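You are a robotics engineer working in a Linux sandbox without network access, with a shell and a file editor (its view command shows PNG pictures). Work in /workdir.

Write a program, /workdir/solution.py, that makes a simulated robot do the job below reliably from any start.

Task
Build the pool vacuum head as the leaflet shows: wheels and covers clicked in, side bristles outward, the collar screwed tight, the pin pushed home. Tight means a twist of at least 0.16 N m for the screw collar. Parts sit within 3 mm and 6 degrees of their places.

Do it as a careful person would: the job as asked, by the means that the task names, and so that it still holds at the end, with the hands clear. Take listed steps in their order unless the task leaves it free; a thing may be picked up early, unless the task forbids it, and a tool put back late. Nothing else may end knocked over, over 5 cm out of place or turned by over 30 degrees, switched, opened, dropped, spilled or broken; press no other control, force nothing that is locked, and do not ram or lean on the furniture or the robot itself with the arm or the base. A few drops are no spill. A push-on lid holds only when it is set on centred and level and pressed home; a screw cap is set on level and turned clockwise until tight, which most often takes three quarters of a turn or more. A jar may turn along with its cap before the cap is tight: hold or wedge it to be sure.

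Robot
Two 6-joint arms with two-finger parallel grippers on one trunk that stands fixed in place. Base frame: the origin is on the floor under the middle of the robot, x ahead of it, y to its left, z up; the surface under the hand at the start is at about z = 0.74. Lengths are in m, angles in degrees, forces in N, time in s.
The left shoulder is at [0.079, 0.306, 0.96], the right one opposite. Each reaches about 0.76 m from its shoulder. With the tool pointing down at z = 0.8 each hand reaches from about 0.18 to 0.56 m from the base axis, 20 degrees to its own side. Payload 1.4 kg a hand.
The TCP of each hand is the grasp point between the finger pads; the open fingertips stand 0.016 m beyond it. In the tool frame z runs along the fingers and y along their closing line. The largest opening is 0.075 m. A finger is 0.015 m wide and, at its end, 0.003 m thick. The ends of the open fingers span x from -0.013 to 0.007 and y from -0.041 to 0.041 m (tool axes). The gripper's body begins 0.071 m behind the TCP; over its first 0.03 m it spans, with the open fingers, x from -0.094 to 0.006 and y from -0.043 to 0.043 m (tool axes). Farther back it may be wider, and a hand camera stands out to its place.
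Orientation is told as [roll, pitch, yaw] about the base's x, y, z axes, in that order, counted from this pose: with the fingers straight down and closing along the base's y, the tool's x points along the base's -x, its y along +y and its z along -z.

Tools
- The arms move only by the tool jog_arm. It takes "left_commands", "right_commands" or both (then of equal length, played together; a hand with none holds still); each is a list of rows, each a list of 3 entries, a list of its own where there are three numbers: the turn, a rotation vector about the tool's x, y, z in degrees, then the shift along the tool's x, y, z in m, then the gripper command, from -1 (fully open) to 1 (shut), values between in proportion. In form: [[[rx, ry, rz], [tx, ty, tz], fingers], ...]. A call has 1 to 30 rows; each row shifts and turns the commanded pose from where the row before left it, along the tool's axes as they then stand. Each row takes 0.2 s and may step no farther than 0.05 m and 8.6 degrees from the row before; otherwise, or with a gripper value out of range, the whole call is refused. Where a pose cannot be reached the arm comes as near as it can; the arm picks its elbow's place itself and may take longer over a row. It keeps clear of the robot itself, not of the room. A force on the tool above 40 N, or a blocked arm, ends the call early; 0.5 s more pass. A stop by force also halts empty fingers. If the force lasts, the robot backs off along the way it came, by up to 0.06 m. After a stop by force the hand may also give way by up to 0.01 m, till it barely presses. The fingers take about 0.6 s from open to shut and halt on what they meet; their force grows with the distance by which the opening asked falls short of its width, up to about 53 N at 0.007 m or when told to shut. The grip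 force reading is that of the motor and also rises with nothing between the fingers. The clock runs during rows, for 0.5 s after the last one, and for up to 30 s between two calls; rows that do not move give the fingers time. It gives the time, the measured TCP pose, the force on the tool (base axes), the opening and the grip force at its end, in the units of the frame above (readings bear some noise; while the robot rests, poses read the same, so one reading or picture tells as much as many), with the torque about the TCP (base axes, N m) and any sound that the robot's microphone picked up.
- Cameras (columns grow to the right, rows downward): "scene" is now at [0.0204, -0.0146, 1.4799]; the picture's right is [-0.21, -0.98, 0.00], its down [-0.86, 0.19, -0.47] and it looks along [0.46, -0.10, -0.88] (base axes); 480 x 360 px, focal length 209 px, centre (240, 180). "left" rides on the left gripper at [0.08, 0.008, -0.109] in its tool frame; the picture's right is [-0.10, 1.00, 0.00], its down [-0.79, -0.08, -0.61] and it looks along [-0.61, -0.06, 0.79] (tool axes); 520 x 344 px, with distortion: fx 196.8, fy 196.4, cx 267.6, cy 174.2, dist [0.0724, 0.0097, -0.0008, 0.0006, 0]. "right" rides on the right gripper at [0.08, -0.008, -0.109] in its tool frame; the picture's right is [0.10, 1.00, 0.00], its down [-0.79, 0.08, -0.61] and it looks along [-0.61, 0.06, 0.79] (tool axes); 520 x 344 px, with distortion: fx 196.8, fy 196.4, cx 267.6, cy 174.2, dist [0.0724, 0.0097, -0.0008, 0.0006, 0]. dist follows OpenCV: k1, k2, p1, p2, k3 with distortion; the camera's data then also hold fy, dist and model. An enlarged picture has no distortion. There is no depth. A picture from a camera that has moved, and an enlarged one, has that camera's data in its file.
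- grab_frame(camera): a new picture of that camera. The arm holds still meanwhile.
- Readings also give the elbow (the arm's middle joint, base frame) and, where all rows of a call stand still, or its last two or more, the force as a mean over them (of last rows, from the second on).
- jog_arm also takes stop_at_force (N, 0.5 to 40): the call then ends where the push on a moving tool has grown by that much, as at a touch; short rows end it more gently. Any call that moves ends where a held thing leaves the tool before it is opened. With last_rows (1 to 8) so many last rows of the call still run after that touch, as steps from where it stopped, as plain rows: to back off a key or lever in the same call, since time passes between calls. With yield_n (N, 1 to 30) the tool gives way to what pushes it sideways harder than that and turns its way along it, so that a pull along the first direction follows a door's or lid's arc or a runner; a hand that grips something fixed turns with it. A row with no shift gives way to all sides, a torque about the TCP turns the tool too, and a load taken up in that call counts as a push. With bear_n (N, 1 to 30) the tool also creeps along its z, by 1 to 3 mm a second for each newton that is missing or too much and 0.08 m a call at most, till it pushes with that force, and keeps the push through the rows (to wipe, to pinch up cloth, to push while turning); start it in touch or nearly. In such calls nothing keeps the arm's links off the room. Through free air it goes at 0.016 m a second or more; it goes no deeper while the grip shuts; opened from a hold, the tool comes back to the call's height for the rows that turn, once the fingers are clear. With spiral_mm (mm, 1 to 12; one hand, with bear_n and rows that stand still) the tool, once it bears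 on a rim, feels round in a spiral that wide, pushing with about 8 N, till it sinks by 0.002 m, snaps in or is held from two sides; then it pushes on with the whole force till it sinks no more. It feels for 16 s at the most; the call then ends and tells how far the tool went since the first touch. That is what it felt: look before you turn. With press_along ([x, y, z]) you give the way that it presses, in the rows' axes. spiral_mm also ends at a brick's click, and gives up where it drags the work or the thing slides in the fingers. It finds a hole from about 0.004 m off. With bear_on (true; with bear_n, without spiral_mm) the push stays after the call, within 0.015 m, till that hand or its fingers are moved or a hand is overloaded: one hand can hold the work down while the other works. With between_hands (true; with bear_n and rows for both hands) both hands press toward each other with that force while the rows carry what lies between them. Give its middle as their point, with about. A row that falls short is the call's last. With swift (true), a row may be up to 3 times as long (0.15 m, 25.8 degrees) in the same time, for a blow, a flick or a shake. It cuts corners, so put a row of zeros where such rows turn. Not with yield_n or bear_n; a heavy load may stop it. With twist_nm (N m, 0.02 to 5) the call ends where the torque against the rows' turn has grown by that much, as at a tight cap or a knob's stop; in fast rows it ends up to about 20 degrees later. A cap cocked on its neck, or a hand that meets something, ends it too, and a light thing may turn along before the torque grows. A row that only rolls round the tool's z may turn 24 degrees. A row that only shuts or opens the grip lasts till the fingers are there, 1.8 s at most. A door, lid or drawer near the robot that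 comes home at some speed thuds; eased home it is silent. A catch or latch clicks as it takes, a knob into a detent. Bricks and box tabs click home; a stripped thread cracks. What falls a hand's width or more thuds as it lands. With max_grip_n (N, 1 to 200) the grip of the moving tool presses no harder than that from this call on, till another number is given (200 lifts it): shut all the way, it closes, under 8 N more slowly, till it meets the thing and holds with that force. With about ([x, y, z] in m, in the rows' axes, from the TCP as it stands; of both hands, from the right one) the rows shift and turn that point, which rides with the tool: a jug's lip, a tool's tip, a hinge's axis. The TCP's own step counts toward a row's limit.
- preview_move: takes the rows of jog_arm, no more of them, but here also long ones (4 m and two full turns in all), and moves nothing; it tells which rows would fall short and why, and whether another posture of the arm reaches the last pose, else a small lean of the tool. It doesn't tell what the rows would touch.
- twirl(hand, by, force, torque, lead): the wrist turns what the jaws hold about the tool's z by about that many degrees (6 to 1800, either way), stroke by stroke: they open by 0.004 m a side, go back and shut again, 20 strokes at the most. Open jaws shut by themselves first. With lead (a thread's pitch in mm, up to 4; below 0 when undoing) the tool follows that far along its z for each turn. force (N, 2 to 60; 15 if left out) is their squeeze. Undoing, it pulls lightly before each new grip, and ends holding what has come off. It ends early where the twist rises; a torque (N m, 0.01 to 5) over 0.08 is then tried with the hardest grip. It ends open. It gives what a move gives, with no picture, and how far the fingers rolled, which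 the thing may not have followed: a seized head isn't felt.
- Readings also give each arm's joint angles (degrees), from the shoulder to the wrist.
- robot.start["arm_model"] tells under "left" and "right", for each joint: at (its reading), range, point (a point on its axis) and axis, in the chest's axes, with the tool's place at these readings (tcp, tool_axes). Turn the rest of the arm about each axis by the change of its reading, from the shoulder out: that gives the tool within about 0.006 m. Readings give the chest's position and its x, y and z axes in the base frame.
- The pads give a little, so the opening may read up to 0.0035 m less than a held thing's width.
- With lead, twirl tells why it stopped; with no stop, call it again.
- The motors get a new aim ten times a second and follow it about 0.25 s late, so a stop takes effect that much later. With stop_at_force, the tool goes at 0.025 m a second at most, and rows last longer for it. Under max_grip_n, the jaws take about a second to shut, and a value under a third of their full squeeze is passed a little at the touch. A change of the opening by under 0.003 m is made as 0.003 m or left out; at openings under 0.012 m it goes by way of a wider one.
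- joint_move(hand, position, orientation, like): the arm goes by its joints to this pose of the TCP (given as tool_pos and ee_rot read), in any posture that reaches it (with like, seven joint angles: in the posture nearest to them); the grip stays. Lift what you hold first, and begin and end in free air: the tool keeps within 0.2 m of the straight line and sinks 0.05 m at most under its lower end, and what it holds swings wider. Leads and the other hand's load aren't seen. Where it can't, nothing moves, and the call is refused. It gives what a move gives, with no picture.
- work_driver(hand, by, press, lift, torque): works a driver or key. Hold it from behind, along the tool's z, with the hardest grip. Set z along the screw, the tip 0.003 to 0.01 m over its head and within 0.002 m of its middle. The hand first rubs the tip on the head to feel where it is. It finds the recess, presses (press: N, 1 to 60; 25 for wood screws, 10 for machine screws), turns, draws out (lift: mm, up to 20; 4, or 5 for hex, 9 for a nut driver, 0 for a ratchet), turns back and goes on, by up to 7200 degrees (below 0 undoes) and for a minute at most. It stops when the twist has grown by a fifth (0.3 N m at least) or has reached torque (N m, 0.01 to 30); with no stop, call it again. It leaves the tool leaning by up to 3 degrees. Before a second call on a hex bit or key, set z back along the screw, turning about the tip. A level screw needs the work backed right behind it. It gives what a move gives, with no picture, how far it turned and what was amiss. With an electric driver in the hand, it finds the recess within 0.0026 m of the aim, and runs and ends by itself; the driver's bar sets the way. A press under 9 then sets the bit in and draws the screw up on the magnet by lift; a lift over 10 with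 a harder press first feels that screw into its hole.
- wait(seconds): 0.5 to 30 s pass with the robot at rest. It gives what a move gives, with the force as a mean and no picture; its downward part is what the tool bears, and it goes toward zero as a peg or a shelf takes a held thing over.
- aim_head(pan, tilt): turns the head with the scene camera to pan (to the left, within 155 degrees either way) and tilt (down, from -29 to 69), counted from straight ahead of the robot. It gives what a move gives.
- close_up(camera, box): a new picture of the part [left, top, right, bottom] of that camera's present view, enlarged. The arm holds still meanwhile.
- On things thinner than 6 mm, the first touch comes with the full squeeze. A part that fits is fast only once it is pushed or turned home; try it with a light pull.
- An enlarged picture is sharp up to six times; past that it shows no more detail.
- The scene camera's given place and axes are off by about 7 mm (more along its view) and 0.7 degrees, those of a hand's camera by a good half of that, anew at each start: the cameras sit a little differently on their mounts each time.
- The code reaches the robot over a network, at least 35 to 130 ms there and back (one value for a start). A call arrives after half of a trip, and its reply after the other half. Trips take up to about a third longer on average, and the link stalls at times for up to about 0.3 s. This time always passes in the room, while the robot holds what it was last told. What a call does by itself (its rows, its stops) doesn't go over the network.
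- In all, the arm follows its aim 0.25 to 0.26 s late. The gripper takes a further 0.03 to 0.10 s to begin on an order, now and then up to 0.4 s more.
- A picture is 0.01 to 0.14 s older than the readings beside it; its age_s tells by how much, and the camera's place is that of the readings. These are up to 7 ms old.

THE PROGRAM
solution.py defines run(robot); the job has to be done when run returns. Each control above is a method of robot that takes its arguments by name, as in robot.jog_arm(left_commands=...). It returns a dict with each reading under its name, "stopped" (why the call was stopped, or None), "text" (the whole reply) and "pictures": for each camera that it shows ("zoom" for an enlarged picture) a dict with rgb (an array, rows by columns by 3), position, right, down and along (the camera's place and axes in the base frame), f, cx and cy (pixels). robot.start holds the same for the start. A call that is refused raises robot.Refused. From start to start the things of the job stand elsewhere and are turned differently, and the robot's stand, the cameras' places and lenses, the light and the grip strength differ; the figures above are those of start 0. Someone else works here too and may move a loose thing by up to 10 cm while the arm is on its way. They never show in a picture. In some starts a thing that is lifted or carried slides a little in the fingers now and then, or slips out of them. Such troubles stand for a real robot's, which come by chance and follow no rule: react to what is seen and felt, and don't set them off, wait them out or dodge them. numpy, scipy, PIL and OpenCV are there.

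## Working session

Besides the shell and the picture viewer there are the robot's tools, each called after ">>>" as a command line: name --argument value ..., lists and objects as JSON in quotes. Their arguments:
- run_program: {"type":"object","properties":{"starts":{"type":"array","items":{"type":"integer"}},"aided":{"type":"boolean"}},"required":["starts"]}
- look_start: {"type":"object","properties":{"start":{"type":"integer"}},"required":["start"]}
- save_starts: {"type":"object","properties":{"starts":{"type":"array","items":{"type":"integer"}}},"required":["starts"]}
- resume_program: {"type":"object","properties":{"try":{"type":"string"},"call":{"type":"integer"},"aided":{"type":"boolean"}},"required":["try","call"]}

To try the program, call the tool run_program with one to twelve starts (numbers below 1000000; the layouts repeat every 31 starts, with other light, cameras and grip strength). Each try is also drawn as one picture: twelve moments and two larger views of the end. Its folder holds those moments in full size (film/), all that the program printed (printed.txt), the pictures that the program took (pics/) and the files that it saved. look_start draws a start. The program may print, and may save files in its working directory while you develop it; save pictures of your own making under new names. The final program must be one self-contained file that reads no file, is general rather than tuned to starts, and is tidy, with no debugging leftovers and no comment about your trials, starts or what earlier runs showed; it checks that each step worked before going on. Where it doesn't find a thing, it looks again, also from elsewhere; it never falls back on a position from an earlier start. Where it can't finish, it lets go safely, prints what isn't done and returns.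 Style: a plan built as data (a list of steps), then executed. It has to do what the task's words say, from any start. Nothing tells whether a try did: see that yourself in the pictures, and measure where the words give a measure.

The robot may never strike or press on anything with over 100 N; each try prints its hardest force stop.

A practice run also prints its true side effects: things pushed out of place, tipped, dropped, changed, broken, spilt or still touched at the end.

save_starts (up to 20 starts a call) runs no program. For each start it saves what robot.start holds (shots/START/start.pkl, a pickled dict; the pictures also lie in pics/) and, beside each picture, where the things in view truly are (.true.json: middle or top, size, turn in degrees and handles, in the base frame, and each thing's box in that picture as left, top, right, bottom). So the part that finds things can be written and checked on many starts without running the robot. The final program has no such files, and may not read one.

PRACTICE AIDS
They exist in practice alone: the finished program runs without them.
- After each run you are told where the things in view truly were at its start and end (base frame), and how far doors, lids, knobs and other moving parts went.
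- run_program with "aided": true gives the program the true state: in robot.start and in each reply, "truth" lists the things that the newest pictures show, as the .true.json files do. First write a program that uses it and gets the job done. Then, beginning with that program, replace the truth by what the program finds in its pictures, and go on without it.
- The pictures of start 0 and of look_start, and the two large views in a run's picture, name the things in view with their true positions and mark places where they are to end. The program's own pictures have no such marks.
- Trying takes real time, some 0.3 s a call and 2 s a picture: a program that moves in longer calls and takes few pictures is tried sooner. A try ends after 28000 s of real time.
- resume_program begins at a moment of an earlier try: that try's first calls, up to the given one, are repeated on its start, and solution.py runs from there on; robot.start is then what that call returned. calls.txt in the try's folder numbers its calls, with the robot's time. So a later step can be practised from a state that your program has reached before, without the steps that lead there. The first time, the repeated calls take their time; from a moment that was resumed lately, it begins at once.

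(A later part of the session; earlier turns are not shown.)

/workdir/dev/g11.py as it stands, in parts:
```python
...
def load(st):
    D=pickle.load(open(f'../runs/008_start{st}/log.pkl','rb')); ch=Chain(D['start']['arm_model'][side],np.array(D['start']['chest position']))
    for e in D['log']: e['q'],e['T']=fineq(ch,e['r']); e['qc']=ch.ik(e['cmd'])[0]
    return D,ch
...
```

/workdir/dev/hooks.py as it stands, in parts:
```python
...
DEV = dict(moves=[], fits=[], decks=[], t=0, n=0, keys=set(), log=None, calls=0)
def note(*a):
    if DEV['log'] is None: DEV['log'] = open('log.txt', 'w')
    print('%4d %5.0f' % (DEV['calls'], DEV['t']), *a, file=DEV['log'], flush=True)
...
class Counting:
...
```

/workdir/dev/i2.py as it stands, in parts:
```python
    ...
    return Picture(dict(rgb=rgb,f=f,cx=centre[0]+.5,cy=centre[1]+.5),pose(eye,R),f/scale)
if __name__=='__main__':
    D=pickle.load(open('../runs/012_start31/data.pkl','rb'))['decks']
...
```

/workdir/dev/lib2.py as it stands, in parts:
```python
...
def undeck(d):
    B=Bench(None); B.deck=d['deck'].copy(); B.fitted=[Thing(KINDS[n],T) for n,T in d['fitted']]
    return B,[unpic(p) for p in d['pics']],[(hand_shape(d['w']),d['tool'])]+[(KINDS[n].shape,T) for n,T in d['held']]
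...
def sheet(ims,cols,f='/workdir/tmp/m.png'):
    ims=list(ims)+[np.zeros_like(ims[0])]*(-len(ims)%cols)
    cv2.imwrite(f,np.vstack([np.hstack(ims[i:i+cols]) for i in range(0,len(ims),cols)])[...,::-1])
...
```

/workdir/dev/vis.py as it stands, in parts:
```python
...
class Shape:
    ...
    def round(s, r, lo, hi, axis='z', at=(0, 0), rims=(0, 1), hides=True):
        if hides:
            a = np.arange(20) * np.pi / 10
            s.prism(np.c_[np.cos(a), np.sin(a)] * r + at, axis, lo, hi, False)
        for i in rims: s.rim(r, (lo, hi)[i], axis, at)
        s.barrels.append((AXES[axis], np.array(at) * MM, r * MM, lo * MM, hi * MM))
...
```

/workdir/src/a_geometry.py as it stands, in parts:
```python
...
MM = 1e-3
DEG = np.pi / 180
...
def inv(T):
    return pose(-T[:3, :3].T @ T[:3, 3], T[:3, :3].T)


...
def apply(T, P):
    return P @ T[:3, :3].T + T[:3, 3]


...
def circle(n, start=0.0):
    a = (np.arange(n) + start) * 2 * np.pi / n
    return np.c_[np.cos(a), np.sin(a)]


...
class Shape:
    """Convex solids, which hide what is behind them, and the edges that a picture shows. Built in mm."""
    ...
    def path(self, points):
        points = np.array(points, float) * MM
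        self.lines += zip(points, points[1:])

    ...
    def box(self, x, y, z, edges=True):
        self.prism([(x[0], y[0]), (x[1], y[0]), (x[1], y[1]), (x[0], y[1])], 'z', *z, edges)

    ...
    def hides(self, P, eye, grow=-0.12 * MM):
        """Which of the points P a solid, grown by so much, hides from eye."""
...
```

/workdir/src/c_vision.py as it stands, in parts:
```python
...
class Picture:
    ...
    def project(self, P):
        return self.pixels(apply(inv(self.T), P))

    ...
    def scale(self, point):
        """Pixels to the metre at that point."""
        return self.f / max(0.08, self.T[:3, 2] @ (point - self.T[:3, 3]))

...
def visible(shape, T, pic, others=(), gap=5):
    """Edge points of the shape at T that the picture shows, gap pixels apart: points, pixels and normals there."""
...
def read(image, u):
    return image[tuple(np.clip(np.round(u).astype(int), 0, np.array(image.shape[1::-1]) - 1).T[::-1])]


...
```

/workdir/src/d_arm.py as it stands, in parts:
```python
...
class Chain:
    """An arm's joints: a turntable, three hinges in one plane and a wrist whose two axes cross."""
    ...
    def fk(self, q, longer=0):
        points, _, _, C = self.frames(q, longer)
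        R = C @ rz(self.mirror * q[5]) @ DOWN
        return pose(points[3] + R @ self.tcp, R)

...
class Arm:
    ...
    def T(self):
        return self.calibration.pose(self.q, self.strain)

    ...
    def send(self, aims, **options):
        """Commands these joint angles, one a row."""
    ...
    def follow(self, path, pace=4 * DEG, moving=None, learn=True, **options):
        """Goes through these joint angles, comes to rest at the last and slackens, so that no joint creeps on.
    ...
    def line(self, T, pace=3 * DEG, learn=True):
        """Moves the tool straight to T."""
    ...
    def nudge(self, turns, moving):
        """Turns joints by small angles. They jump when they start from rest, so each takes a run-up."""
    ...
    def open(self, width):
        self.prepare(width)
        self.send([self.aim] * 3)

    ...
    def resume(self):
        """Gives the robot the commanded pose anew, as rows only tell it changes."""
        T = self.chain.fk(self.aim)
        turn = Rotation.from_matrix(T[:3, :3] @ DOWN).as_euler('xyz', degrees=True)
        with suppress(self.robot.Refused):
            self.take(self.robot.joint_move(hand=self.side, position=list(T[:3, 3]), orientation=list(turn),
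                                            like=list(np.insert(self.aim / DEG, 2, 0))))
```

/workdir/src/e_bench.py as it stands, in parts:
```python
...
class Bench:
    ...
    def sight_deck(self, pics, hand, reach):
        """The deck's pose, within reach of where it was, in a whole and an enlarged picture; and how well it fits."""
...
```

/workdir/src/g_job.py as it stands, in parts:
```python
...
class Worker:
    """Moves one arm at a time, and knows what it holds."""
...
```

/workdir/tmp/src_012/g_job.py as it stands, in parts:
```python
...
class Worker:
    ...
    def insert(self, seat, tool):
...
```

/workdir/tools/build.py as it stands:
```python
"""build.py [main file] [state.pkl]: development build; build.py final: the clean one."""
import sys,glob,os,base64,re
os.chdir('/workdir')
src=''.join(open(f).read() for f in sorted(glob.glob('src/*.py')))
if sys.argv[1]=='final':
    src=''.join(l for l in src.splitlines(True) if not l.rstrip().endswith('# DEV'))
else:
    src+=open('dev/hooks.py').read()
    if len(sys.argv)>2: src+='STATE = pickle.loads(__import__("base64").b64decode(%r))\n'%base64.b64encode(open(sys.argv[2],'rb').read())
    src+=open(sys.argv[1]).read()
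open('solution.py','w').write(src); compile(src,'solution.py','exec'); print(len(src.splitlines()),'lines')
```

View /workdir/tmp/m.png

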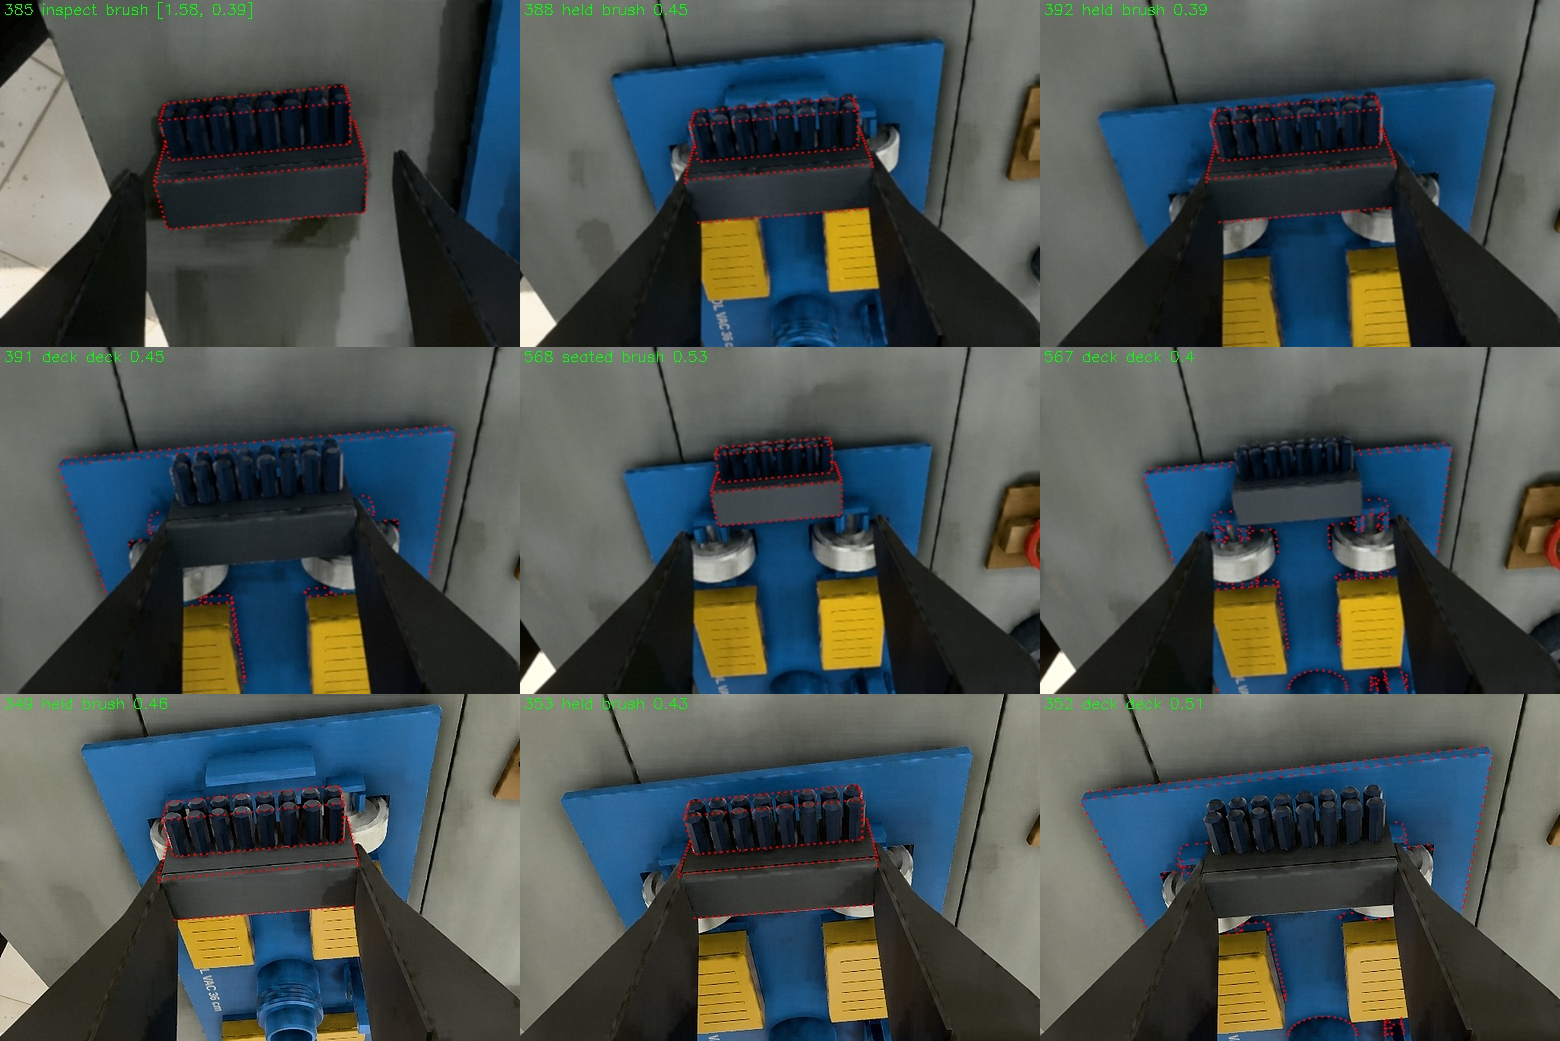

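```bash
cd /workdir/dev && cat > k1.py <<'E'
exec(open('lib2.py').read())
D=pickle.load(open('../runs/014_start49/data.pkl','rb'))
ims=[]
cands=[]
for d in D['decks']:
    if len(d['fitted'])>12: continue
    B,pics,hand=undeck(d)
    for c in (1,-1):
        P=apply(B.deck,np.array([0,169*c,15])*MM); pic=pics[1]
        u=pic.project(P); 
        if (u>60).all() and (u<pic.size-60).all() and not any(s.hides(apply(inv(T),P[None]),apply(inv(T),pic.T[:3,3]),8*MM)[0] for s,T in hand):
            cands.append((pic.scale(P),d['n'],c,d))
cands.sort(key=lambda x:-x[0]); print([(round(c[0]),c[1],c[2]) for c in cands[:40]])
for sc,n,c,d in cands[:60:7]:
    B,pics,hand=undeck(d); T,q=B.sight_deck(pics,hand,6*MM); pic=pics[1]
    u=pic.project(apply(T,np.array([0,169*c,12])*MM)); k=4
    M=np.float32([[k,0,260-k*u[0]],[0,k,170-k*u[1]]]); im=cv2.warpAffine(np.clip(pic.rgb*1.5,0,255).astype(np.uint8),M,(520,340),flags=cv2.INTER_CUBIC)
    s=Shape(); s.box((-22,22),(169*c-1.95,169*c+1.95),(0,17.2))
    for p in visible(s,T,pic,(),4)[1]: cv2.circle(im,tuple(np.round((M@[*p,1])*16).astype(int)),14,(255,0,0),-1,cv2.LINE_AA,4)
    cv2.putText(im,'%d %d'%(n,c),(3,14),0,.5,(0,255,0),1); ims.append(im)
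sheet(ims,3)
E
OMP_NUM_THREADS=1 python k1.py
```

```text
[(3902, 59, -1), (3766, 121, 1), (3747, 57, -1), (3687, 119, 1), (3595, 53, -1), (3594, 55, -1), (3593, 51, -1), (3570, 49, -1), (3305, 102, 1), (3303, 104, 1), (3301, 100, 1), (2369, 69, 1), (2353, 73, 1), (2345, 71, 1), (2199, 8, -1), (2009, 67, 1), (1839, 21, 1), (1817, 12, -1), (1555, 5, 1), (1430, 9, 1), (1426, 4, -1), (1378, 17, 1), (1274, 22, 1)]
```

View /workdir/tmp/m.png

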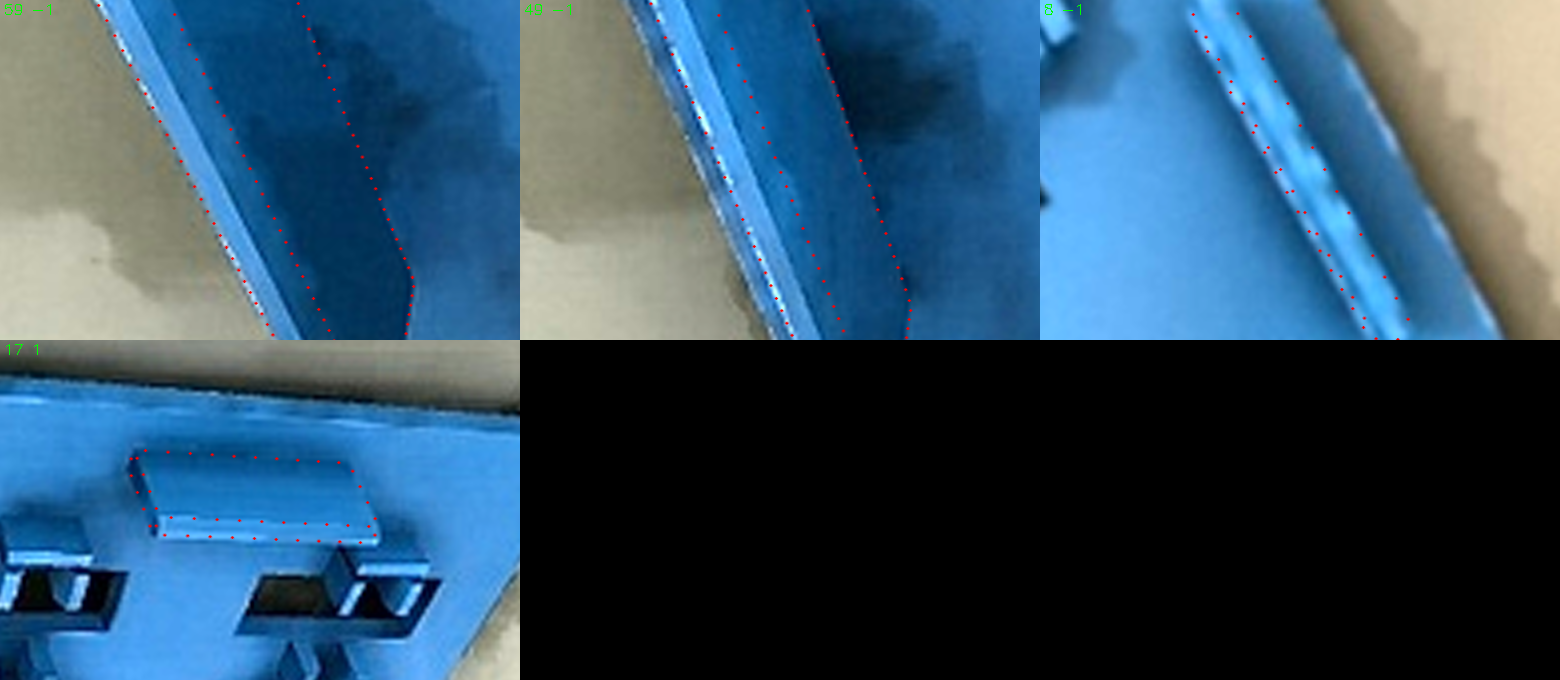

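```bash
cd /workdir/dev && tail -22 ../runs/014_start40/log.txt | cut -c1-160; cat > k2.py <<'E'
exec(open('lib2.py').read())
rows=[]
for s in (31,33,34,35,40,49):
    D=pickle.load(open('../runs/014_start%d/data.pkl'%s,'rb')); M=D['moves']
    for i,m in enumerate(M):
        d=(m['goal']-m['q0'])/DEG; e=(m['q']-m['goal'])/DEG
        if abs(d[:3]).max()<1e-6 and abs(d).max()<4:
            for j in (3,4,5):
                if abs(d[j])>1e-6: rows.append((s,m['side']=='left',m['t'],j,d[j],e[j]*np.sign(d[j]),(m['aim'][j]-m['q'][j])/DEG*np.sign(d[j]),m['q'][j]/DEG,(abs(d[3:])>1e-6).sum(),m['load']))
R=np.array(rows); pickle.dump(R,open('../tmp/nudges.pkl','wb'))
for j in (3,4,5):
    for lo,hi in ((0,.6),(.6,.9),(.9,1.1),(1.1,1.3),(1.3,1.5),(1.5,2),(2,4)):
        r=R[(R[:,3]==j)&(abs(R[:,4])>lo)&(abs(R[:,4])<=hi)]
        if len(r): print(j,lo,hi,len(r),'err mean %.2f sd %.2f'%(r[:,5].mean(),r[:,5].std()),'stalled',(r[:,5]<-abs(r[:,4])+.1).sum())
r=R[(R[:,0]==34)&(R[:,2]>895)&(R[:,2]<935)]; print(r[:,2:8])
r=R[(R[:,0]==34)&(R[:,2]>1200)&(R[:,2]<1272)]; print(r[r[:,3]==3][:,2:8]);print(r[r[:,3]==4][:,2:8])
E
OMP_NUM_THREADS=1 python k2.py
```

```text
 924  1399    fit 339 held cover 0.81 [400.9 -41.9 774.2]
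 924  1399 standing [-0.8 -0.1  5. ] [ 0.6  0.8 -0.3]
 927  1401    fit 341 held cover 0.78 [401.3 -40.6 770.7]
 927  1401 standing [ 0.3 -0.1  1.3] [ 0.1  0.1 -0.1]
 928  1403 press 10 [-0.2 -0.3 13.3]
 929  1403 HEARD snap
 929  1405 press 20 [-2.3 -1.9 23.3]
 934  1410    fit 343 seated cover 0.83 [401.3 -40.9 768.5]
 934  1410 SEATED cover 0.83 0.83 [ 0.1  0.3 -0.  -0.6  0.5  0.2] [ 0.   0.5 -0.3] snap
 934  1410 STATE 11
 934  1410 Traceback (most recent call last):
  File "solution.py", line 2076, in dev_run
    trouble = w.attempt(*step)
  File "solution.py", line 2003, in attempt
    return action(self, *arguments)
  File "solution.py", line 1915, in mount
    seat, afresh = self.free_seat(kind), bool(self.hold)
                   ~~~~~~~~~~~~~~^^^^^^
  File "solution.py", line 1911, in free_seat
    return max(seats, key=lambda S: apart(bench.deck @ S, middle))
ValueError: max() iterable argument is empty

3 0 0.6 12 err mean 0.07 sd 0.22 stalled 0
3 0.6 0.9 58 err mean -0.09 sd 0.37 stalled 1
3 0.9 1.1 147 err mean -0.09 sd 0.30 stalled 2
3 1.1 1.3 74 err mean -0.06 sd 0.29 stalled 0
3 1.3 1.5 45 err mean -0.01 sd 0.26 stalled 0
3 1.5 2 23 err mean -0.05 sd 0.33 stalled 0
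3 2 4 1 err mean -0.41 sd 0.00 stalled 0
4 0 0.6 13 err mean 0.07 sd 0.13 stalled 0
4 0.6 0.9 67 err mean -0.13 sd 0.24 stalled 2
4 0.9 1.1 57 err mean -0.09 sd 0.17 stalled 0
4 1.1 1.3 51 err mean -0.05 sd 0.14 stalled 0
4 1.3 1.5 43 err mean -0.03 sd 0.12 stalled 0
4 1.5 2 6 err mean 0.02 sd 0.15 stalled 0
5 0 0.6 2 err mean 0.06 sd 0.01 stalled 0
5 0.6 0.9 8 err mean -0.08 sd 0.13 stalled 0
5 0.9 1.1 4 err mean 0.04 sd 0.09 stalled 0
5 1.1 1.3 5 err mean -0.09 sd 0.09 stalled 0
5 1.3 1.5 4 err mean -0.01 sd 0.16 stalled 0
5 1.5 2 1 err mean -0.30 sd 0.00 stalled 0
5 2 4 1 err mean -0.05 sd 0.00 stalled 0
[[902.1    3.    -1.01   0.32   1.53  21.04]
 [902.1    4.     0.62   0.18   0.47  64.44]
 [903.8    3.     1.62   0.3    0.28  22.96]
 [903.8    4.    -1.48  -0.02   1.52  62.97]
 [906.1    3.     1.03  -0.42   0.9   23.57]
 [907.9    3.    -0.88  -0.23   1.89  22.92]
 [910.2    3.     0.98  -0.1    0.58  23.81]
 [912.     3.    -1.2   -0.2    1.84  22.81]
 [914.4    3.     1.07  -0.57   1.08  23.31]
 [916.1    3.    -0.73   0.44   1.31  22.14]
 [918.4    3.    -1.    -0.3    1.93  21.44]
 [920.2    3.     1.    -0.19   0.65  22.25]
 [922.5    3.    -1.02  -0.25   1.98  21.48]
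 [924.2    3.     1.05  -0.41   0.96  22.12]
 [926.5    3.    -1.02   0.25   1.58  20.85]
 [928.3    3.     1.55  -0.3    0.87  22.1 ]
 [930.5    3.    -0.98   0.07   1.64  21.04]
 [932.3    3.     1.37   0.07   0.66  22.49]]
[[1204.2     3.     -0.93   -0.36    1.68   54.73]
 [1206.      3.      0.94    0.1     0.76   55.77]
 [1208.2     3.      1.08   -0.2     1.     56.65]
 [1210.      3.     -1.1    -0.05    1.35   55.6 ]
 [1212.2     3.      1.11   -0.27    1.16   56.43]
 [1214.      3.     -1.03   -0.17    1.48   55.57]
 [1216.2     3.      1.05   -0.16    1.15   56.46]
 [1218.      3.     -1.14    0.09    1.3    55.22]
 [1220.3     3.     -1.06   -0.28    1.65   54.45]
 [1222.      3.      1.02   -0.31    1.34   55.16]
 [1224.2     3.     -0.99    0.09    1.36   54.08]
 [1226.      3.      1.39    0.32    0.85   55.79]
 [1228.2     3.      0.92    0.12    0.93   56.83]
 [1230.      3.     -1.42    0.21    1.22   55.2 ]
 [1232.2     3.     -1.08   -0.06    1.42   54.18]
 [1234.      3.      1.24   -0.64    1.65   54.78]
 [1240.5     3.     -0.84    0.26    1.11   53.61]
 [1242.3     3.      1.56    0.32    0.74   55.48]
 [1244.8     3.      0.82   -0.38    1.28   55.92]
 [1246.6     3.     -0.92   -0.32    1.58   55.33]
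 [1248.8     3.      1.08   -0.54    1.43   55.87]
 [1250.6     3.     -0.76   -0.31    1.56   55.41]
 [1252.8     3.      0.87   -0.65    1.54   55.62]
 [1254.6     3.     -0.65    0.08    1.17   54.89]
 [1257.      3.     -1.08   -0.02    1.25   53.83]
 [1258.8     3.      1.28   -0.66    1.56   54.45]
 [1261.2     3.     -0.75   -0.33    1.56   54.03]
 [1263.      3.      0.97   -0.36    1.25   54.64]
 [1265.5     3.     -1.01   -0.06    1.29   53.69]
 [1267.2     3.      1.24   -0.75    1.63   54.17]
 [1269.5     3.     -0.56    0.26    1.01   53.36]
 [1271.2     3.      1.56   -0.28    1.2    54.63]]
[[1204.2     4.     -0.94   -0.09    1.06   82.03]
 [1206.      4.      1.21   -0.16    1.16   83.08]
 [1240.5     4.      1.01   -0.25    1.34   83.83]
 [1242.3     4.     -1.05    0.04    0.9    82.75]]
```

```bash
cd /workdir/dev && cat > k3.py <<'E'
exec(open('lib2.py').read())
rows=[]
for s in (31,33,34,35,40,49):
    D=pickle.load(open('../runs/014_start%d/data.pkl'%s,'rb')); M=D['moves']
    for i,m in enumerate(M):
        d=(m['goal']-m['q0'])/DEG; e=(m['q']-m['goal'])/DEG
        for j in range(6):
            if m['way'][j]: rows.append((s,m['side']=='left',m['t'],j,d[j],e[j]*m['way'][j],(m['aim'][j]-m['q'][j])/DEG*m['way'][j],m['q'][j]/DEG,abs(d).max(),m['way'][j]))
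R=np.array(rows)
for j in range(6):
  for lead in (0,1):
    out=[]
    for lo,hi in ((.7,1.5),(1.5,2.5),(2.5,4),(4,8),(8,20),(20,200)):
        r=R[(R[:,3]==j)&(abs(R[:,4])>lo)&(abs(R[:,4])<=hi)&((abs(R[:,4])>.8*R[:,8])==lead)]
        out.append('%3d %5.2f %.2f'%(len(r),r[:,5].mean(),r[:,5].std()) if len(r)>3 else ' '*14)
    print('J%d'%(j+1),'leading' if lead else 'trailing',' | '.join(out))
E
OMP_NUM_THREADS=1 python k3.py; ls ../runs | cut -c1-3 | uniq | tr '\n' ' '; for r in 007 008 010 011; do f=$(ls -d ../runs/${r}_* | head -1); echo; echo $f $(wc -l < $f/calls.txt); ls $f; done
```

```text
J1 trailing  14  0.04 0.11 |   9 -0.04 0.09 |   6 -0.13 0.10 |  15  0.03 0.10 |  62  0.01 0.11 |  96 -0.00 0.11
J1 leading                |                |                |                |                | 144 -0.04 0.16
J2 trailing  63  0.06 0.29 | 110 -0.00 0.26 | 123 -0.05 0.27 | 105  0.02 0.34 | 101  0.03 0.31 | 171 -0.00 0.38
J2 leading  72  0.02 0.33 |  39 -0.03 0.26 |  16 -0.06 0.28 |  29  0.00 0.27 |                |  10 -0.02 0.35
J3 trailing  97  0.10 0.34 | 153 -0.03 0.36 |  68 -0.05 0.59 |  84 -0.04 0.42 |  77  0.00 0.42 | 131 -0.03 0.52
J3 leading   5  0.01 0.46 |   5 -0.05 0.41 |   5  0.02 0.61 |  15 -0.36 0.48 |  11  0.28 1.03 |  76 -0.10 0.54
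J4 trailing  25  0.15 0.23 |   9  1.25 3.87 |  16  0.27 0.34 |  44  0.09 0.31 |  81  0.12 0.31 | 128 -0.00 0.41
J4 leading 291  0.02 0.24 |  61 -0.05 0.35 | 100 -0.03 0.26 | 221 -0.09 0.39 |  86 -0.16 0.37 |  21 -0.12 0.28
J5 trailing  49  0.11 0.47 |   7 -0.15 0.09 |  13 -0.04 0.57 |  23  0.09 0.16 |  41 -0.01 0.19 |  87 -0.11 0.35
J5 leading 181 -0.04 0.13 |   6  0.00 0.16 |                |  13 -0.01 0.13 |                |  25 -0.23 0.56
J6 trailing  36  0.14 0.40 |  15 -0.09 0.33 |   7  0.02 0.24 |  22  0.09 0.20 |  45  0.08 0.22 |  94  0.01 0.23
J6 leading  11 -0.03 0.13 |                |                |                |                | 145 -0.05 0.21
002 003 004 005 006 007 008 009 010 011 012 013 014 
../runs/007_start12 288
calls.txt
film
film.png
log.pkl
pics
printed.txt
solution.py

../runs/008_start13 653
calls.txt
film
film.png
log.pkl
pics
printed.txt
solution.py

../runs/010_start31 27
calls.txt
data.pkl
film
film.png
log.txt
ov
pics
printed.txt
solution.py

../runs/011_start31 705
calls.txt
film
film.png
log.txt
pics
printed.txt
probe.pkl
solution.py
```

```bash
cd /workdir && awk '/^def run\(/,0' runs/011_start31/solution.py | head -80; head -c 3000 runs/011_start31/log.txt
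```

```text
def run(robot):
    robot = Counting(robot); DEV['start'] = robot.start
    w = DEV['w'] = Worker(robot)
    for a in w.arms: a.resume()
    w.clear_view()
    rng = np.random.default_rng(int(abs(robot.start['head pan, tilt'][0]) * 10))
    arm = w.arms[1]
    arm.follow([np.array([20, 25, 75, 75, 90, 0]) * DEG], 6 * DEG)
    out = []; n = 0
    while len(out) < 700:
        p = np.array([rng.uniform(0.15, 0.36), rng.uniform(-0.55, 0.25), rng.uniform(0.76, 1.0)])
        T = pose(p, rz(rng.uniform(-np.pi, np.pi)) @ ry(-rng.uniform(-35, 55) * DEG) @ rx(rng.uniform(-10, 10) * DEG) @ DOWN)
        q = arm.chain.ik(T)
        if arm.chain.leeway(q) < 0 or abs(q[0]) > 100 * DEG: continue
        A = arm.chain.fk(arm.aim); rows = []
        for qq in np.linspace(arm.aim, q, 5)[1:]:
            B = arm.chain.fk(qq)
            rows.append([list(rotvec(A[:3, :3].T @ B[:3, :3]) / DEG), list((B - A)[:3, 3] @ A[:3, :3]), -1]); A = B
        r = robot.preview_move(right_commands=rows)
        out.append((q, T, r['text']))
        if 'body' in r['text'] and n < 3 or len(out) < 2: n += 1; note(r)
    pickle.dump(dict(out=out, model=robot.start['arm_model'], chest=robot.start['chest position'], q0=arm.aim), open('probe.pkl', 'wb'))
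   3     6 KEYS {"left joints allow a turn about the tool's z of": '[120.0, -120.0]'}
   4    12 KEYS {"right joints allow a turn about the tool's z of": '[120.0, -120.0]'}
   6    18 {'stopped': None, 'text': 'every row is in reach', 'every row is in reach': '', 'pictures': {}}
  11    18 {'stopped': None, 'text': "right hand would fall short: row 4 (row 4: the arm would meet the robot's body; short by 0.04 m and 23.0 degrees; no clear posture reaches the last pose from here)", 'right hand would fall short': "row 4 (row 4: the arm would meet the robot's body; short by 0.04 m and 23.0 degrees; no clear posture reaches the last pose from here)", 'pictures': {}}
  20    18 {'stopped': None, 'text': "right hand would fall short: row 4 (row 4: the arm would meet the robot's body; short by 0.077 m and 11.0 degrees; no clear posture reaches the last pose from here)", 'right hand would fall short': "row 4 (row 4: the arm would meet the robot's body; short by 0.077 m and 11.0 degrees; no clear posture reaches the last pose from here)", 'pictures': {}}
```

```bash
cd /workdir && cat > dev/x_nudge.py <<'E'
def run(robot):
    robot = Counting(robot); DEV['start'] = robot.start
    w = DEV['w'] = Worker(robot)
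    seed = int(abs(robot.start['head pan, tilt'][0]) * 10); rng = np.random.default_rng(seed)
    arm = w.arms[seed % 2]; arm.resume()
    base = np.array([-10, rng.uniform(15, 35), rng.uniform(75, 90), 0, 90 + rng.uniform(-8, 8), rng.uniform(-90, 90)]) * DEG
    base[3] = (rng.uniform(160, 175)) * DEG - base[1] - base[2]
    arm.follow([base]); note('z', arm.T[:3, 3], arm.q / DEG)
    out = []
    def trial(kind, mask):
        q0 = arm.q.copy(); e = (q0 - base) / DEG
        way = np.where(abs(e) > 2.5, -np.sign(e), rng.choice([-1, 1], 6)) * mask
        rest = np.where(mask, q0, base)
        band = np.array([0.45, 1.9, 0.9, 1.3, 1.1, 1.0])
        if kind == 'step': s = band + rng.uniform(0, 2.5, 6); prof = [s, s, s]
        if kind == 'ramp': s = band + rng.uniform(2, 4, 6); prof = [s / 3, s * 2 / 3, s, s, s]
        if kind == 'pulse': s = band + rng.uniform(0.5, 3.5, 6); prof = [s, 0 * s, 0 * s]
        if kind == 'cut': s = band + rng.uniform(0.3, 3, 6); prof = [s, s, s - band, s - band]
        if kind == 'ring': s = rng.uniform(0, 1.5, 6); prof = [s + a * band for a in (2.2, 2.2, -1.9, -1.9, 1.7, 1.7, -1.5, -1.5, 1.35, 1.35, -1.2, -1.2, 1.05, 1.05, 0)]
        aims = [rest] + [rest + way * p * DEG for p in prof]
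        arm.send(np.where(mask, aims, arm.aim))
        out.append(dict(kind=kind, mask=mask, q0=q0, way=way, s=s, q=arm.q.copy(), aim=arm.aim.copy(), t=DEV['t']))
    wrist = np.array([0, 0, 0, 1, 1, 1]); sh = np.array([0, 1, 0, 0, 0, 0])
    try:
        for kind, n, mask in (('step', 70, wrist), ('pulse', 50, wrist), ('cut', 50, wrist), ('ramp', 40, wrist), ('ring', 20, wrist), ('step', 40, sh), ('pulse', 25, sh), ('cut', 30, sh)):
            arm.resume()
            for _ in range(n): trial(kind, mask)
    except Exception: note(traceback.format_exc())
    pickle.dump(out, open('nudge.pkl', 'wb'))
E
python tools/build.py dev/x_nudge.py; python - <<'E'
import sys; sys.path.insert(0,'/workdir/dev')
import os; os.chdir('/workdir/dev'); __file__='/workdir/dev/lib2.py'
exec(open('lib2.py').read())
st=pickle.load(open(glob.glob('../shots/*/start.pkl')[0],'rb'))
c=Chain(st['arm_model']['right'],np.array(st['chest position']))
for a,b in ((15,75),(35,90),(35,75),(15,90)): print(c.fk(np.radians([-10,a+5,b,175-a-b,90,0]))[:3,3])
E
```

```text
2110 lines
[ 0.37 -0.35  1.01]
[ 0.43 -0.36  0.81]
[ 0.45 -0.37  0.87]
[ 0.37 -0.36  0.94]
```

```bash
cd /workdir && sed -i 's/rng.uniform(15, 35), rng.uniform(75, 90)/rng.uniform(16, 27), rng.uniform(66, 78)/' dev/x_nudge.py && python tools/build.py dev/x_nudge.py
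```

```text
2110 lines
```

>>> run_program --starts '[31,33,34,40]'

```text
start 31: the program ran to its end; ended at 544 s after 335 calls; force stops 0; side effects: none; picture: runs/015_start31/film.png
truly, at the start (base frame, m): vacuum head deck middle [0.346, -0.141, 0.771], turned -90.0 degrees; ballast weight middle [0.545, 0.374, 0.748], turned 38.0 degrees; ballast weight middle [0.346, 0.299, 0.748], turned -3.0 degrees; ballast weight middle [0.477, 0.248, 0.748], turned -17.0 degrees; ballast weight middle [0.377, 0.389, 0.748], turned -115.0 degrees; side brush middle [0.387, -0.488, 0.752], turned -52.0 degrees; side brush middle [0.546, -0.484, 0.752], turned -46.0 degrees; slip ring middle [0.488, 0.009, 0.756], turned -107.0 degrees; hose swivel middle [0.563, 0.091, 0.769], turned 89.0 degrees; pole fork middle [0.5, -0.336, 0.802], turned -109.0 degrees; vacuum wheel middle [0.205, 0.05, 0.76], turned 114.0 degrees; weight cover middle [0.432, -0.62, 0.748], turned 76.0 degrees; vacuum wheel middle [0.465, 0.351, 0.76], turned -73.0 degrees; weight cover middle [0.231, -0.479, 0.748], turned 1.0 degrees; vacuum wheel middle [0.632, 0.242, 0.76], turned -27.0 degrees; weight cover middle [0.218, -0.334, 0.748], turned 130.0 degrees
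truly, at the end (base frame, m): vacuum head deck middle [0.346, -0.141, 0.771], turned -90.0 degrees; ballast weight middle [0.545, 0.374, 0.748], turned 38.0 degrees; ballast weight middle [0.346, 0.299, 0.748], turned -3.0 degrees; ballast weight middle [0.477, 0.248, 0.748], turned -17.0 degrees; ballast weight middle [0.377, 0.389, 0.748], turned -115.0 degrees; side brush middle [0.387, -0.488, 0.752], turned -52.0 degrees; side brush middle [0.546, -0.484, 0.752], turned -46.0 degrees; slip ring middle [0.488, 0.009, 0.756], turned -107.0 degrees; hose swivel middle [0.563, 0.091, 0.769], turned 89.0 degrees; pole fork middle [0.5, -0.336, 0.802], turned -109.0 degrees; vacuum wheel middle [0.205, 0.05, 0.76], turned 114.0 degrees; weight cover middle [0.432, -0.62, 0.748], turned 76.0 degrees; vacuum wheel middle [0.465, 0.351, 0.76], turned -73.0 degrees; weight cover middle [0.231, -0.479, 0.748], turned 1.0 degrees; vacuum wheel middle [0.632, 0.242, 0.76], turned -27.0 degrees; weight cover middle [0.218, -0.334, 0.748], turned 130.0 degrees

start 33: the program ran to its end; ended at 534 s after 335 calls; force stops 0; side effects: none; picture: runs/015_start33/film.png
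truly, at the start (base frame, m): vacuum head deck middle [0.346, -0.071, 0.771], turned -90.0 degrees; ballast weight middle [0.584, 0.265, 0.748], turned 121.0 degrees; ballast weight middle [0.32, 0.473, 0.748], turned -127.0 degrees; ballast weight middle [0.539, 0.38, 0.748], turned 68.0 degrees; ballast weight middle [0.268, 0.358, 0.748], turned 47.0 degrees; side brush middle [0.243, -0.505, 0.752], turned 28.0 degrees; side brush middle [0.429, -0.388, 0.752], turned -74.0 degrees; slip ring middle [0.52, 0.076, 0.756], turned -86.0 degrees; hose swivel middle [0.462, -0.308, 0.769], turned 166.0 degrees; pole fork middle [0.49, -0.239, 0.802], turned -92.0 degrees; fork pin middle [0.268, -0.318, 0.748], turned -120.0 degrees; vacuum wheel middle [0.435, 0.118, 0.757], turned 174.0 degrees; weight cover middle [0.592, -0.356, 0.748], turned -43.0 degrees; vacuum wheel middle [0.524, 0.194, 0.76], turned -147.0 degrees; weight cover middle [0.338, -0.418, 0.748], turned 49.0 degrees; vacuum wheel middle [0.396, 0.386, 0.76], turned -111.0 degrees
truly, at the end (base frame, m): vacuum head deck middle [0.346, -0.071, 0.771], turned -90.0 degrees; ballast weight middle [0.584, 0.265, 0.748], turned 121.0 degrees; ballast weight middle [0.32, 0.473, 0.748], turned -127.0 degrees; ballast weight middle [0.539, 0.38, 0.748], turned 68.0 degrees; ballast weight middle [0.268, 0.358, 0.748], turned 47.0 degrees; side brush middle [0.243, -0.505, 0.752], turned 28.0 degrees; side brush middle [0.429, -0.388, 0.752], turned -74.0 degrees; slip ring middle [0.52, 0.076, 0.756], turned -86.0 degrees; hose swivel middle [0.462, -0.308, 0.769], turned 166.0 degrees; pole fork middle [0.49, -0.239, 0.802], turned -92.0 degrees; fork pin middle [0.268, -0.318, 0.748], turned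 -120.0 degrees; vacuum wheel middle [0.435, 0.118, 0.757], turned 174.0 degrees; weight cover middle [0.592, -0.356, 0.748], turned -43.0 degrees; vacuum wheel middle [0.524, 0.194, 0.76], turned -147.0 degrees; weight cover middle [0.338, -0.418, 0.748], turned 49.0 degrees; vacuum wheel middle [0.396, 0.386, 0.76], turned -111.0 degrees

start 34: the program ran to its end; ended at 539 s after 335 calls; force stops 0; side effects: none; picture: runs/015_start34/film.png
truly, at the start (base frame, m): vacuum head deck middle [0.381, 0.035, 0.771], turned -90.0 degrees; ballast weight middle [0.612, 0.455, 0.748], turned -56.0 degrees; ballast weight middle [0.283, 0.392, 0.748], turned 46.0 degrees; ballast weight middle [0.587, 0.577, 0.748], turned 31.0 degrees; ballast weight middle [0.52, 0.521, 0.748], turned -13.0 degrees; side brush middle [0.426, -0.47, 0.752], turned 44.0 degrees; side brush middle [0.608, -0.202, 0.752], turned -143.0 degrees; slip ring middle [0.536, 0.155, 0.756], turned -90.0 degrees; hose swivel middle [0.577, 0.245, 0.769], turned -162.0 degrees; pole fork middle [0.535, -0.174, 0.802], turned -91.0 degrees; fork pin middle [0.414, -0.314, 0.748], turned 102.0 degrees; vacuum wheel middle [0.479, 0.245, 0.76], turned 33.0 degrees; weight cover middle [0.35, -0.263, 0.748], turned -122.0 degrees; vacuum wheel middle [0.356, 0.48, 0.76], turned 118.0 degrees; weight cover middle [0.297, -0.408, 0.748], turned -85.0 degrees; vacuum wheel middle [0.634, 0.344, 0.76], turned 45.0 degrees
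truly, at the end (base frame, m): vacuum head deck middle [0.381, 0.035, 0.771], turned -90.0 degrees; ballast weight middle [0.612, 0.455, 0.748], turned -56.0 degrees; ballast weight middle [0.283, 0.392, 0.748], turned 46.0 degrees; ballast weight middle [0.587, 0.577, 0.748], turned 31.0 degrees; ballast weight middle [0.52, 0.521, 0.748], turned -13.0 degrees; side brush middle [0.426, -0.47, 0.752], turned 44.0 degrees; side brush middle [0.608, -0.202, 0.752], turned -143.0 degrees; slip ring middle [0.536, 0.155, 0.756], turned -90.0 degrees; hose swivel middle [0.577, 0.245, 0.769], turned -162.0 degrees; pole fork middle [0.535, -0.174, 0.802], turned -91.0 degrees; fork pin middle [0.414, -0.314, 0.748], turned 102.0 degrees; vacuum wheel middle [0.479, 0.245, 0.76], turned 33.0 degrees; weight cover middle [0.35, -0.263, 0.748], turned -122.0 degrees; vacuum wheel middle [0.356, 0.48, 0.76], turned 118.0 degrees; weight cover middle [0.297, -0.408, 0.748], turned -85.0 degrees; weight cover middle [0.464, -0.238, 0.748], turned -71.0 degrees

start 40: the program ran to its end; ended at 526 s after 335 calls; force stops 0; side effects: none; picture: runs/015_start40/film.png
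truly, at the start (base frame, m): vacuum head deck middle [0.381, 0.035, 0.771], turned -90.0 degrees; ballast weight middle [0.246, 0.447, 0.748], turned -12.0 degrees; ballast weight middle [0.377, 0.479, 0.748], turned -139.0 degrees; ballast weight middle [0.64, 0.457, 0.748], turned -1.0 degrees; ballast weight middle [0.426, 0.57, 0.748], turned -1.0 degrees; side brush middle [0.27, -0.208, 0.752], turned 61.0 degrees; side brush middle [0.632, -0.26, 0.752], turned -157.0 degrees; slip ring middle [0.525, 0.17, 0.756], turned -73.0 degrees; hose swivel middle [0.516, -0.244, 0.769], turned -175.0 degrees; pole fork middle [0.534, -0.156, 0.802], turned -92.0 degrees; vacuum wheel middle [0.254, 0.234, 0.76], turned -126.0 degrees; weight cover middle [0.371, -0.333, 0.748], turned 17.0 degrees; vacuum wheel middle [0.576, 0.259, 0.76], turned -154.0 degrees; weight cover middle [0.468, -0.357, 0.748], turned 51.0 degrees; vacuum wheel middle [0.542, 0.407, 0.76], turned -106.0 degrees; vacuum wheel middle [0.565, 0.516, 0.76], turned -70.0 degrees
truly, at the end (base frame, m): vacuum head deck middle [0.381, 0.035, 0.771], turned -90.0 degrees; ballast weight middle [0.246, 0.447, 0.748], turned -12.0 degrees; ballast weight middle [0.377, 0.479, 0.748], turned -139.0 degrees; ballast weight middle [0.64, 0.457, 0.748], turned -1.0 degrees; ballast weight middle [0.426, 0.57, 0.748], turned -1.0 degrees; side brush middle [0.27, -0.208, 0.752], turned 61.0 degrees; side brush middle [0.632, -0.26, 0.752], turned -157.0 degrees; slip ring middle [0.525, 0.17, 0.756], turned -73.0 degrees; hose swivel middle [0.516, -0.244, 0.769], turned -175.0 degrees; pole fork middle [0.534, -0.156, 0.802], turned -92.0 degrees; vacuum wheel middle [0.254, 0.234, 0.76],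 turned -126.0 degrees; weight cover middle [0.371, -0.333, 0.748], turned 17.0 degrees; vacuum wheel middle [0.576, 0.259, 0.76], turned -154.0 degrees; weight cover middle [0.468, -0.357, 0.748], turned 51.0 degrees; vacuum wheel middle [0.542, 0.407, 0.76], turned -106.0 degrees; vacuum wheel middle [0.565, 0.516, 0.76], turned -70.0 degrees
```

```bash
cd /workdir/dev && cat > k4.py <<'E'
exec(open('lib2.py').read())
S=(31,33,34,40); D={s:pickle.load(open('../runs/015_start%d/nudge.pkl'%s,'rb')) for s in S}
def panel(pts,xr,yr,txt,W=300,H=230):
    im=np.full((H,W,3),255,np.uint8)
    f=lambda x,y:(int((x-xr[0])/(xr[1]-xr[0])*W),int(H-(y-yr[0])/(yr[1]-yr[0])*H))
    for x in range(int(xr[0]),int(xr[1])+1): cv2.line(im,f(x,yr[0]),f(x,yr[1]),(220,220,220))
    for y in range(int(yr[0]),int(yr[1])+1): cv2.line(im,f(xr[0],y),f(xr[1],y),(220,220,220))
    for x,y,c in pts: cv2.circle(im,f(x,y),2,c,-1)
    cv2.putText(im,txt,(3,14),0,.5,(0,0,0),1); cv2.rectangle(im,(0,0),(W-1,H-1),(0,0,0)); return im
if __name__=='__main__':
  ims=[]
  for j in (3,4):
   for s in S[:2]:
    for kind in ('step','pulse','cut','ramp','ring'):
        R=[r for r in D[s] if r['kind']==kind and r['mask'][j]]
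        xr={'ramp':(2.5,6),'ring':(-.5,2)}.get(kind,(1,4.8))
        ims.append(panel([(r['s'][j],(r['q'][j]-r['q0'][j])*r['way'][j]/DEG,(255,0,0) if r['way'][j]>0 else (0,0,255)) for r in R],xr,(-.5,4.5),'%d J%d %s'%(s,j+1,kind)))
  sheet(ims,5)
  for j in (1,3,4,5):
   for kind in ('step','pulse','cut','ramp','ring'):
    out=[]
    for s in S:
      for wy in (1,-1):
        R=np.array([(r['s'][j],(r['q'][j]-r['q0'][j])*wy/DEG,(r['q0'][j]-D[s][0]['q0'][j])/DEG) for r in D[s] if r['kind']==kind and r['mask'][j] and r['way'][j]==wy])
        if len(R)<3: continue
        if kind!='ring': R=R[R[:,1]>.5]
        if len(R)<5: continue
        A=np.c_[R[:,0],np.ones(len(R))]; c=np.linalg.lstsq(A,R[:,1],rcond=None)[0]; out.append('%.2f %5.2f (%.2f)'%(c[0],-c[1]/c[0],(A@c-R[:,1]).std()))
    if out: print('J%d %5s'%(j+1,kind),'|'.join(out))
E
OMP_NUM_THREADS=1 python k4.py
```

```text
J2  step 1.24  1.61 (0.18)|1.27  1.90 (0.22)|1.06  1.51 (0.36)|1.22  1.69 (0.32)|1.06  1.28 (0.25)|0.99  1.45 (0.23)|1.26  1.59 (0.25)|1.11  1.77 (0.30)
J2 pulse 0.54  1.81 (0.16)|0.51  2.63 (0.08)|0.26 -0.77 (0.27)|0.37  1.90 (0.11)|0.71  2.31 (0.20)|0.40  2.04 (0.08)|0.53  1.60 (0.17)|0.73  3.22 (0.09)
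J2   cut 1.26  1.81 (0.20)|1.32  2.25 (0.25)|1.09  1.53 (0.29)|1.23  1.99 (0.33)|1.04  1.56 (0.22)|1.32  2.02 (0.30)|1.15  1.86 (0.12)|1.20  1.80 (0.19)
J4  step 0.91  1.03 (0.22)|0.92  1.10 (0.21)|0.86  1.09 (0.31)|0.81  0.98 (0.28)|0.96  1.08 (0.23)|1.01  1.19 (0.23)|0.89  1.15 (0.22)|0.79  0.81 (0.25)
J4 pulse 0.33  1.03 (0.16)|0.25  0.83 (0.13)|0.45  1.61 (0.18)|0.27  0.85 (0.13)|0.38  1.25 (0.18)|0.23  0.36 (0.15)|0.43  1.59 (0.12)|0.24  0.62 (0.15)
J4   cut 0.94  1.46 (0.17)|0.86  1.31 (0.18)|0.97  1.44 (0.27)|0.85  1.32 (0.20)|0.94  1.19 (0.17)|0.86  1.41 (0.22)|0.76  1.15 (0.17)|0.85  1.45 (0.19)
J4  ramp 1.09  1.47 (0.21)|1.00  1.25 (0.23)|1.00  1.32 (0.26)|0.93  1.15 (0.21)|1.00  1.26 (0.19)|0.95  0.94 (0.16)|1.06  1.55 (0.23)|1.15  1.61 (0.17)
J4  ring 0.90 -0.14 (0.13)|1.51  0.16 (0.16)|0.85 -0.25 (0.25)|1.05  0.10 (0.37)|0.60 -1.01 (0.27)|1.28  0.20 (0.22)|1.17 -0.08 (0.11)|1.08  0.06 (0.16)
J5  step 0.96  0.96 (0.17)|0.89  0.73 (0.12)|1.00  0.94 (0.12)|1.04  0.94 (0.15)|0.96  0.78 (0.13)|0.96  0.82 (0.15)|0.96  1.14 (0.13)|0.92  1.10 (0.12)
J5 pulse 0.27  0.80 (0.07)|0.30  0.84 (0.08)|0.21 -0.04 (0.10)|0.23  0.09 (0.13)|0.19 -0.39 (0.12)|0.21 -0.02 (0.15)|0.32  1.48 (0.06)|0.29  1.51 (0.06)
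J5   cut 0.95  1.36 (0.09)|0.93  1.27 (0.08)|0.93  1.24 (0.09)|0.91  1.11 (0.10)|0.89  1.04 (0.09)|0.88  1.08 (0.08)|0.87  1.43 (0.09)|0.86  1.28 (0.10)
J5  ramp 1.02  1.00 (0.11)|1.22  1.58 (0.11)|0.92  0.65 (0.11)|1.02  0.97 (0.11)|0.98  0.77 (0.10)|1.04  0.98 (0.10)|0.96  1.19 (0.10)|0.91  0.91 (0.10)
J5  ring 1.18  0.04 (0.11)|0.96 -0.07 (0.06)|0.96 -0.05 (0.06)|0.99 -0.05 (0.06)|1.03  0.02 (0.06)|0.90 -0.17 (0.07)|1.01  0.04 (0.10)|0.88 -0.10 (0.08)
J6  step 0.93  0.65 (0.13)|0.93  0.73 (0.12)|1.02  0.84 (0.15)|0.86  0.49 (0.16)|0.91  0.82 (0.12)|0.91  0.75 (0.14)|0.97  0.86 (0.14)|0.91  0.70 (0.13)
J6 pulse 0.26  0.21 (0.08)|0.14 -2.29 (0.12)|0.08 -6.81 (0.13)|0.22 -0.10 (0.14)|0.20 -0.54 (0.17)|0.31  0.95 (0.10)|0.24  0.00 (0.10)|0.20 -0.27 (0.14)
J6   cut 0.91  1.05 (0.08)|0.91  1.01 (0.09)|0.86  0.86 (0.11)|0.79  0.76 (0.14)|0.92  1.15 (0.11)|0.87  1.04 (0.09)|0.84  0.94 (0.10)|0.91  1.03 (0.12)
J6  ramp 0.87  0.33 (0.12)|0.93  0.61 (0.11)|1.03  0.94 (0.22)|0.84  0.16 (0.12)|0.99  0.94 (0.14)|1.01  0.94 (0.11)|1.05  1.12 (0.08)|0.95  0.65 (0.13)
J6  ring 0.99 -0.11 (0.14)|0.99  0.00 (0.05)|1.14  0.05 (0.11)|0.92 -0.15 (0.16)|0.95 -0.04 (0.09)|1.07 -0.10 (0.10)|1.01 -0.10 (0.10)|1.14  0.09 (0.11)
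```

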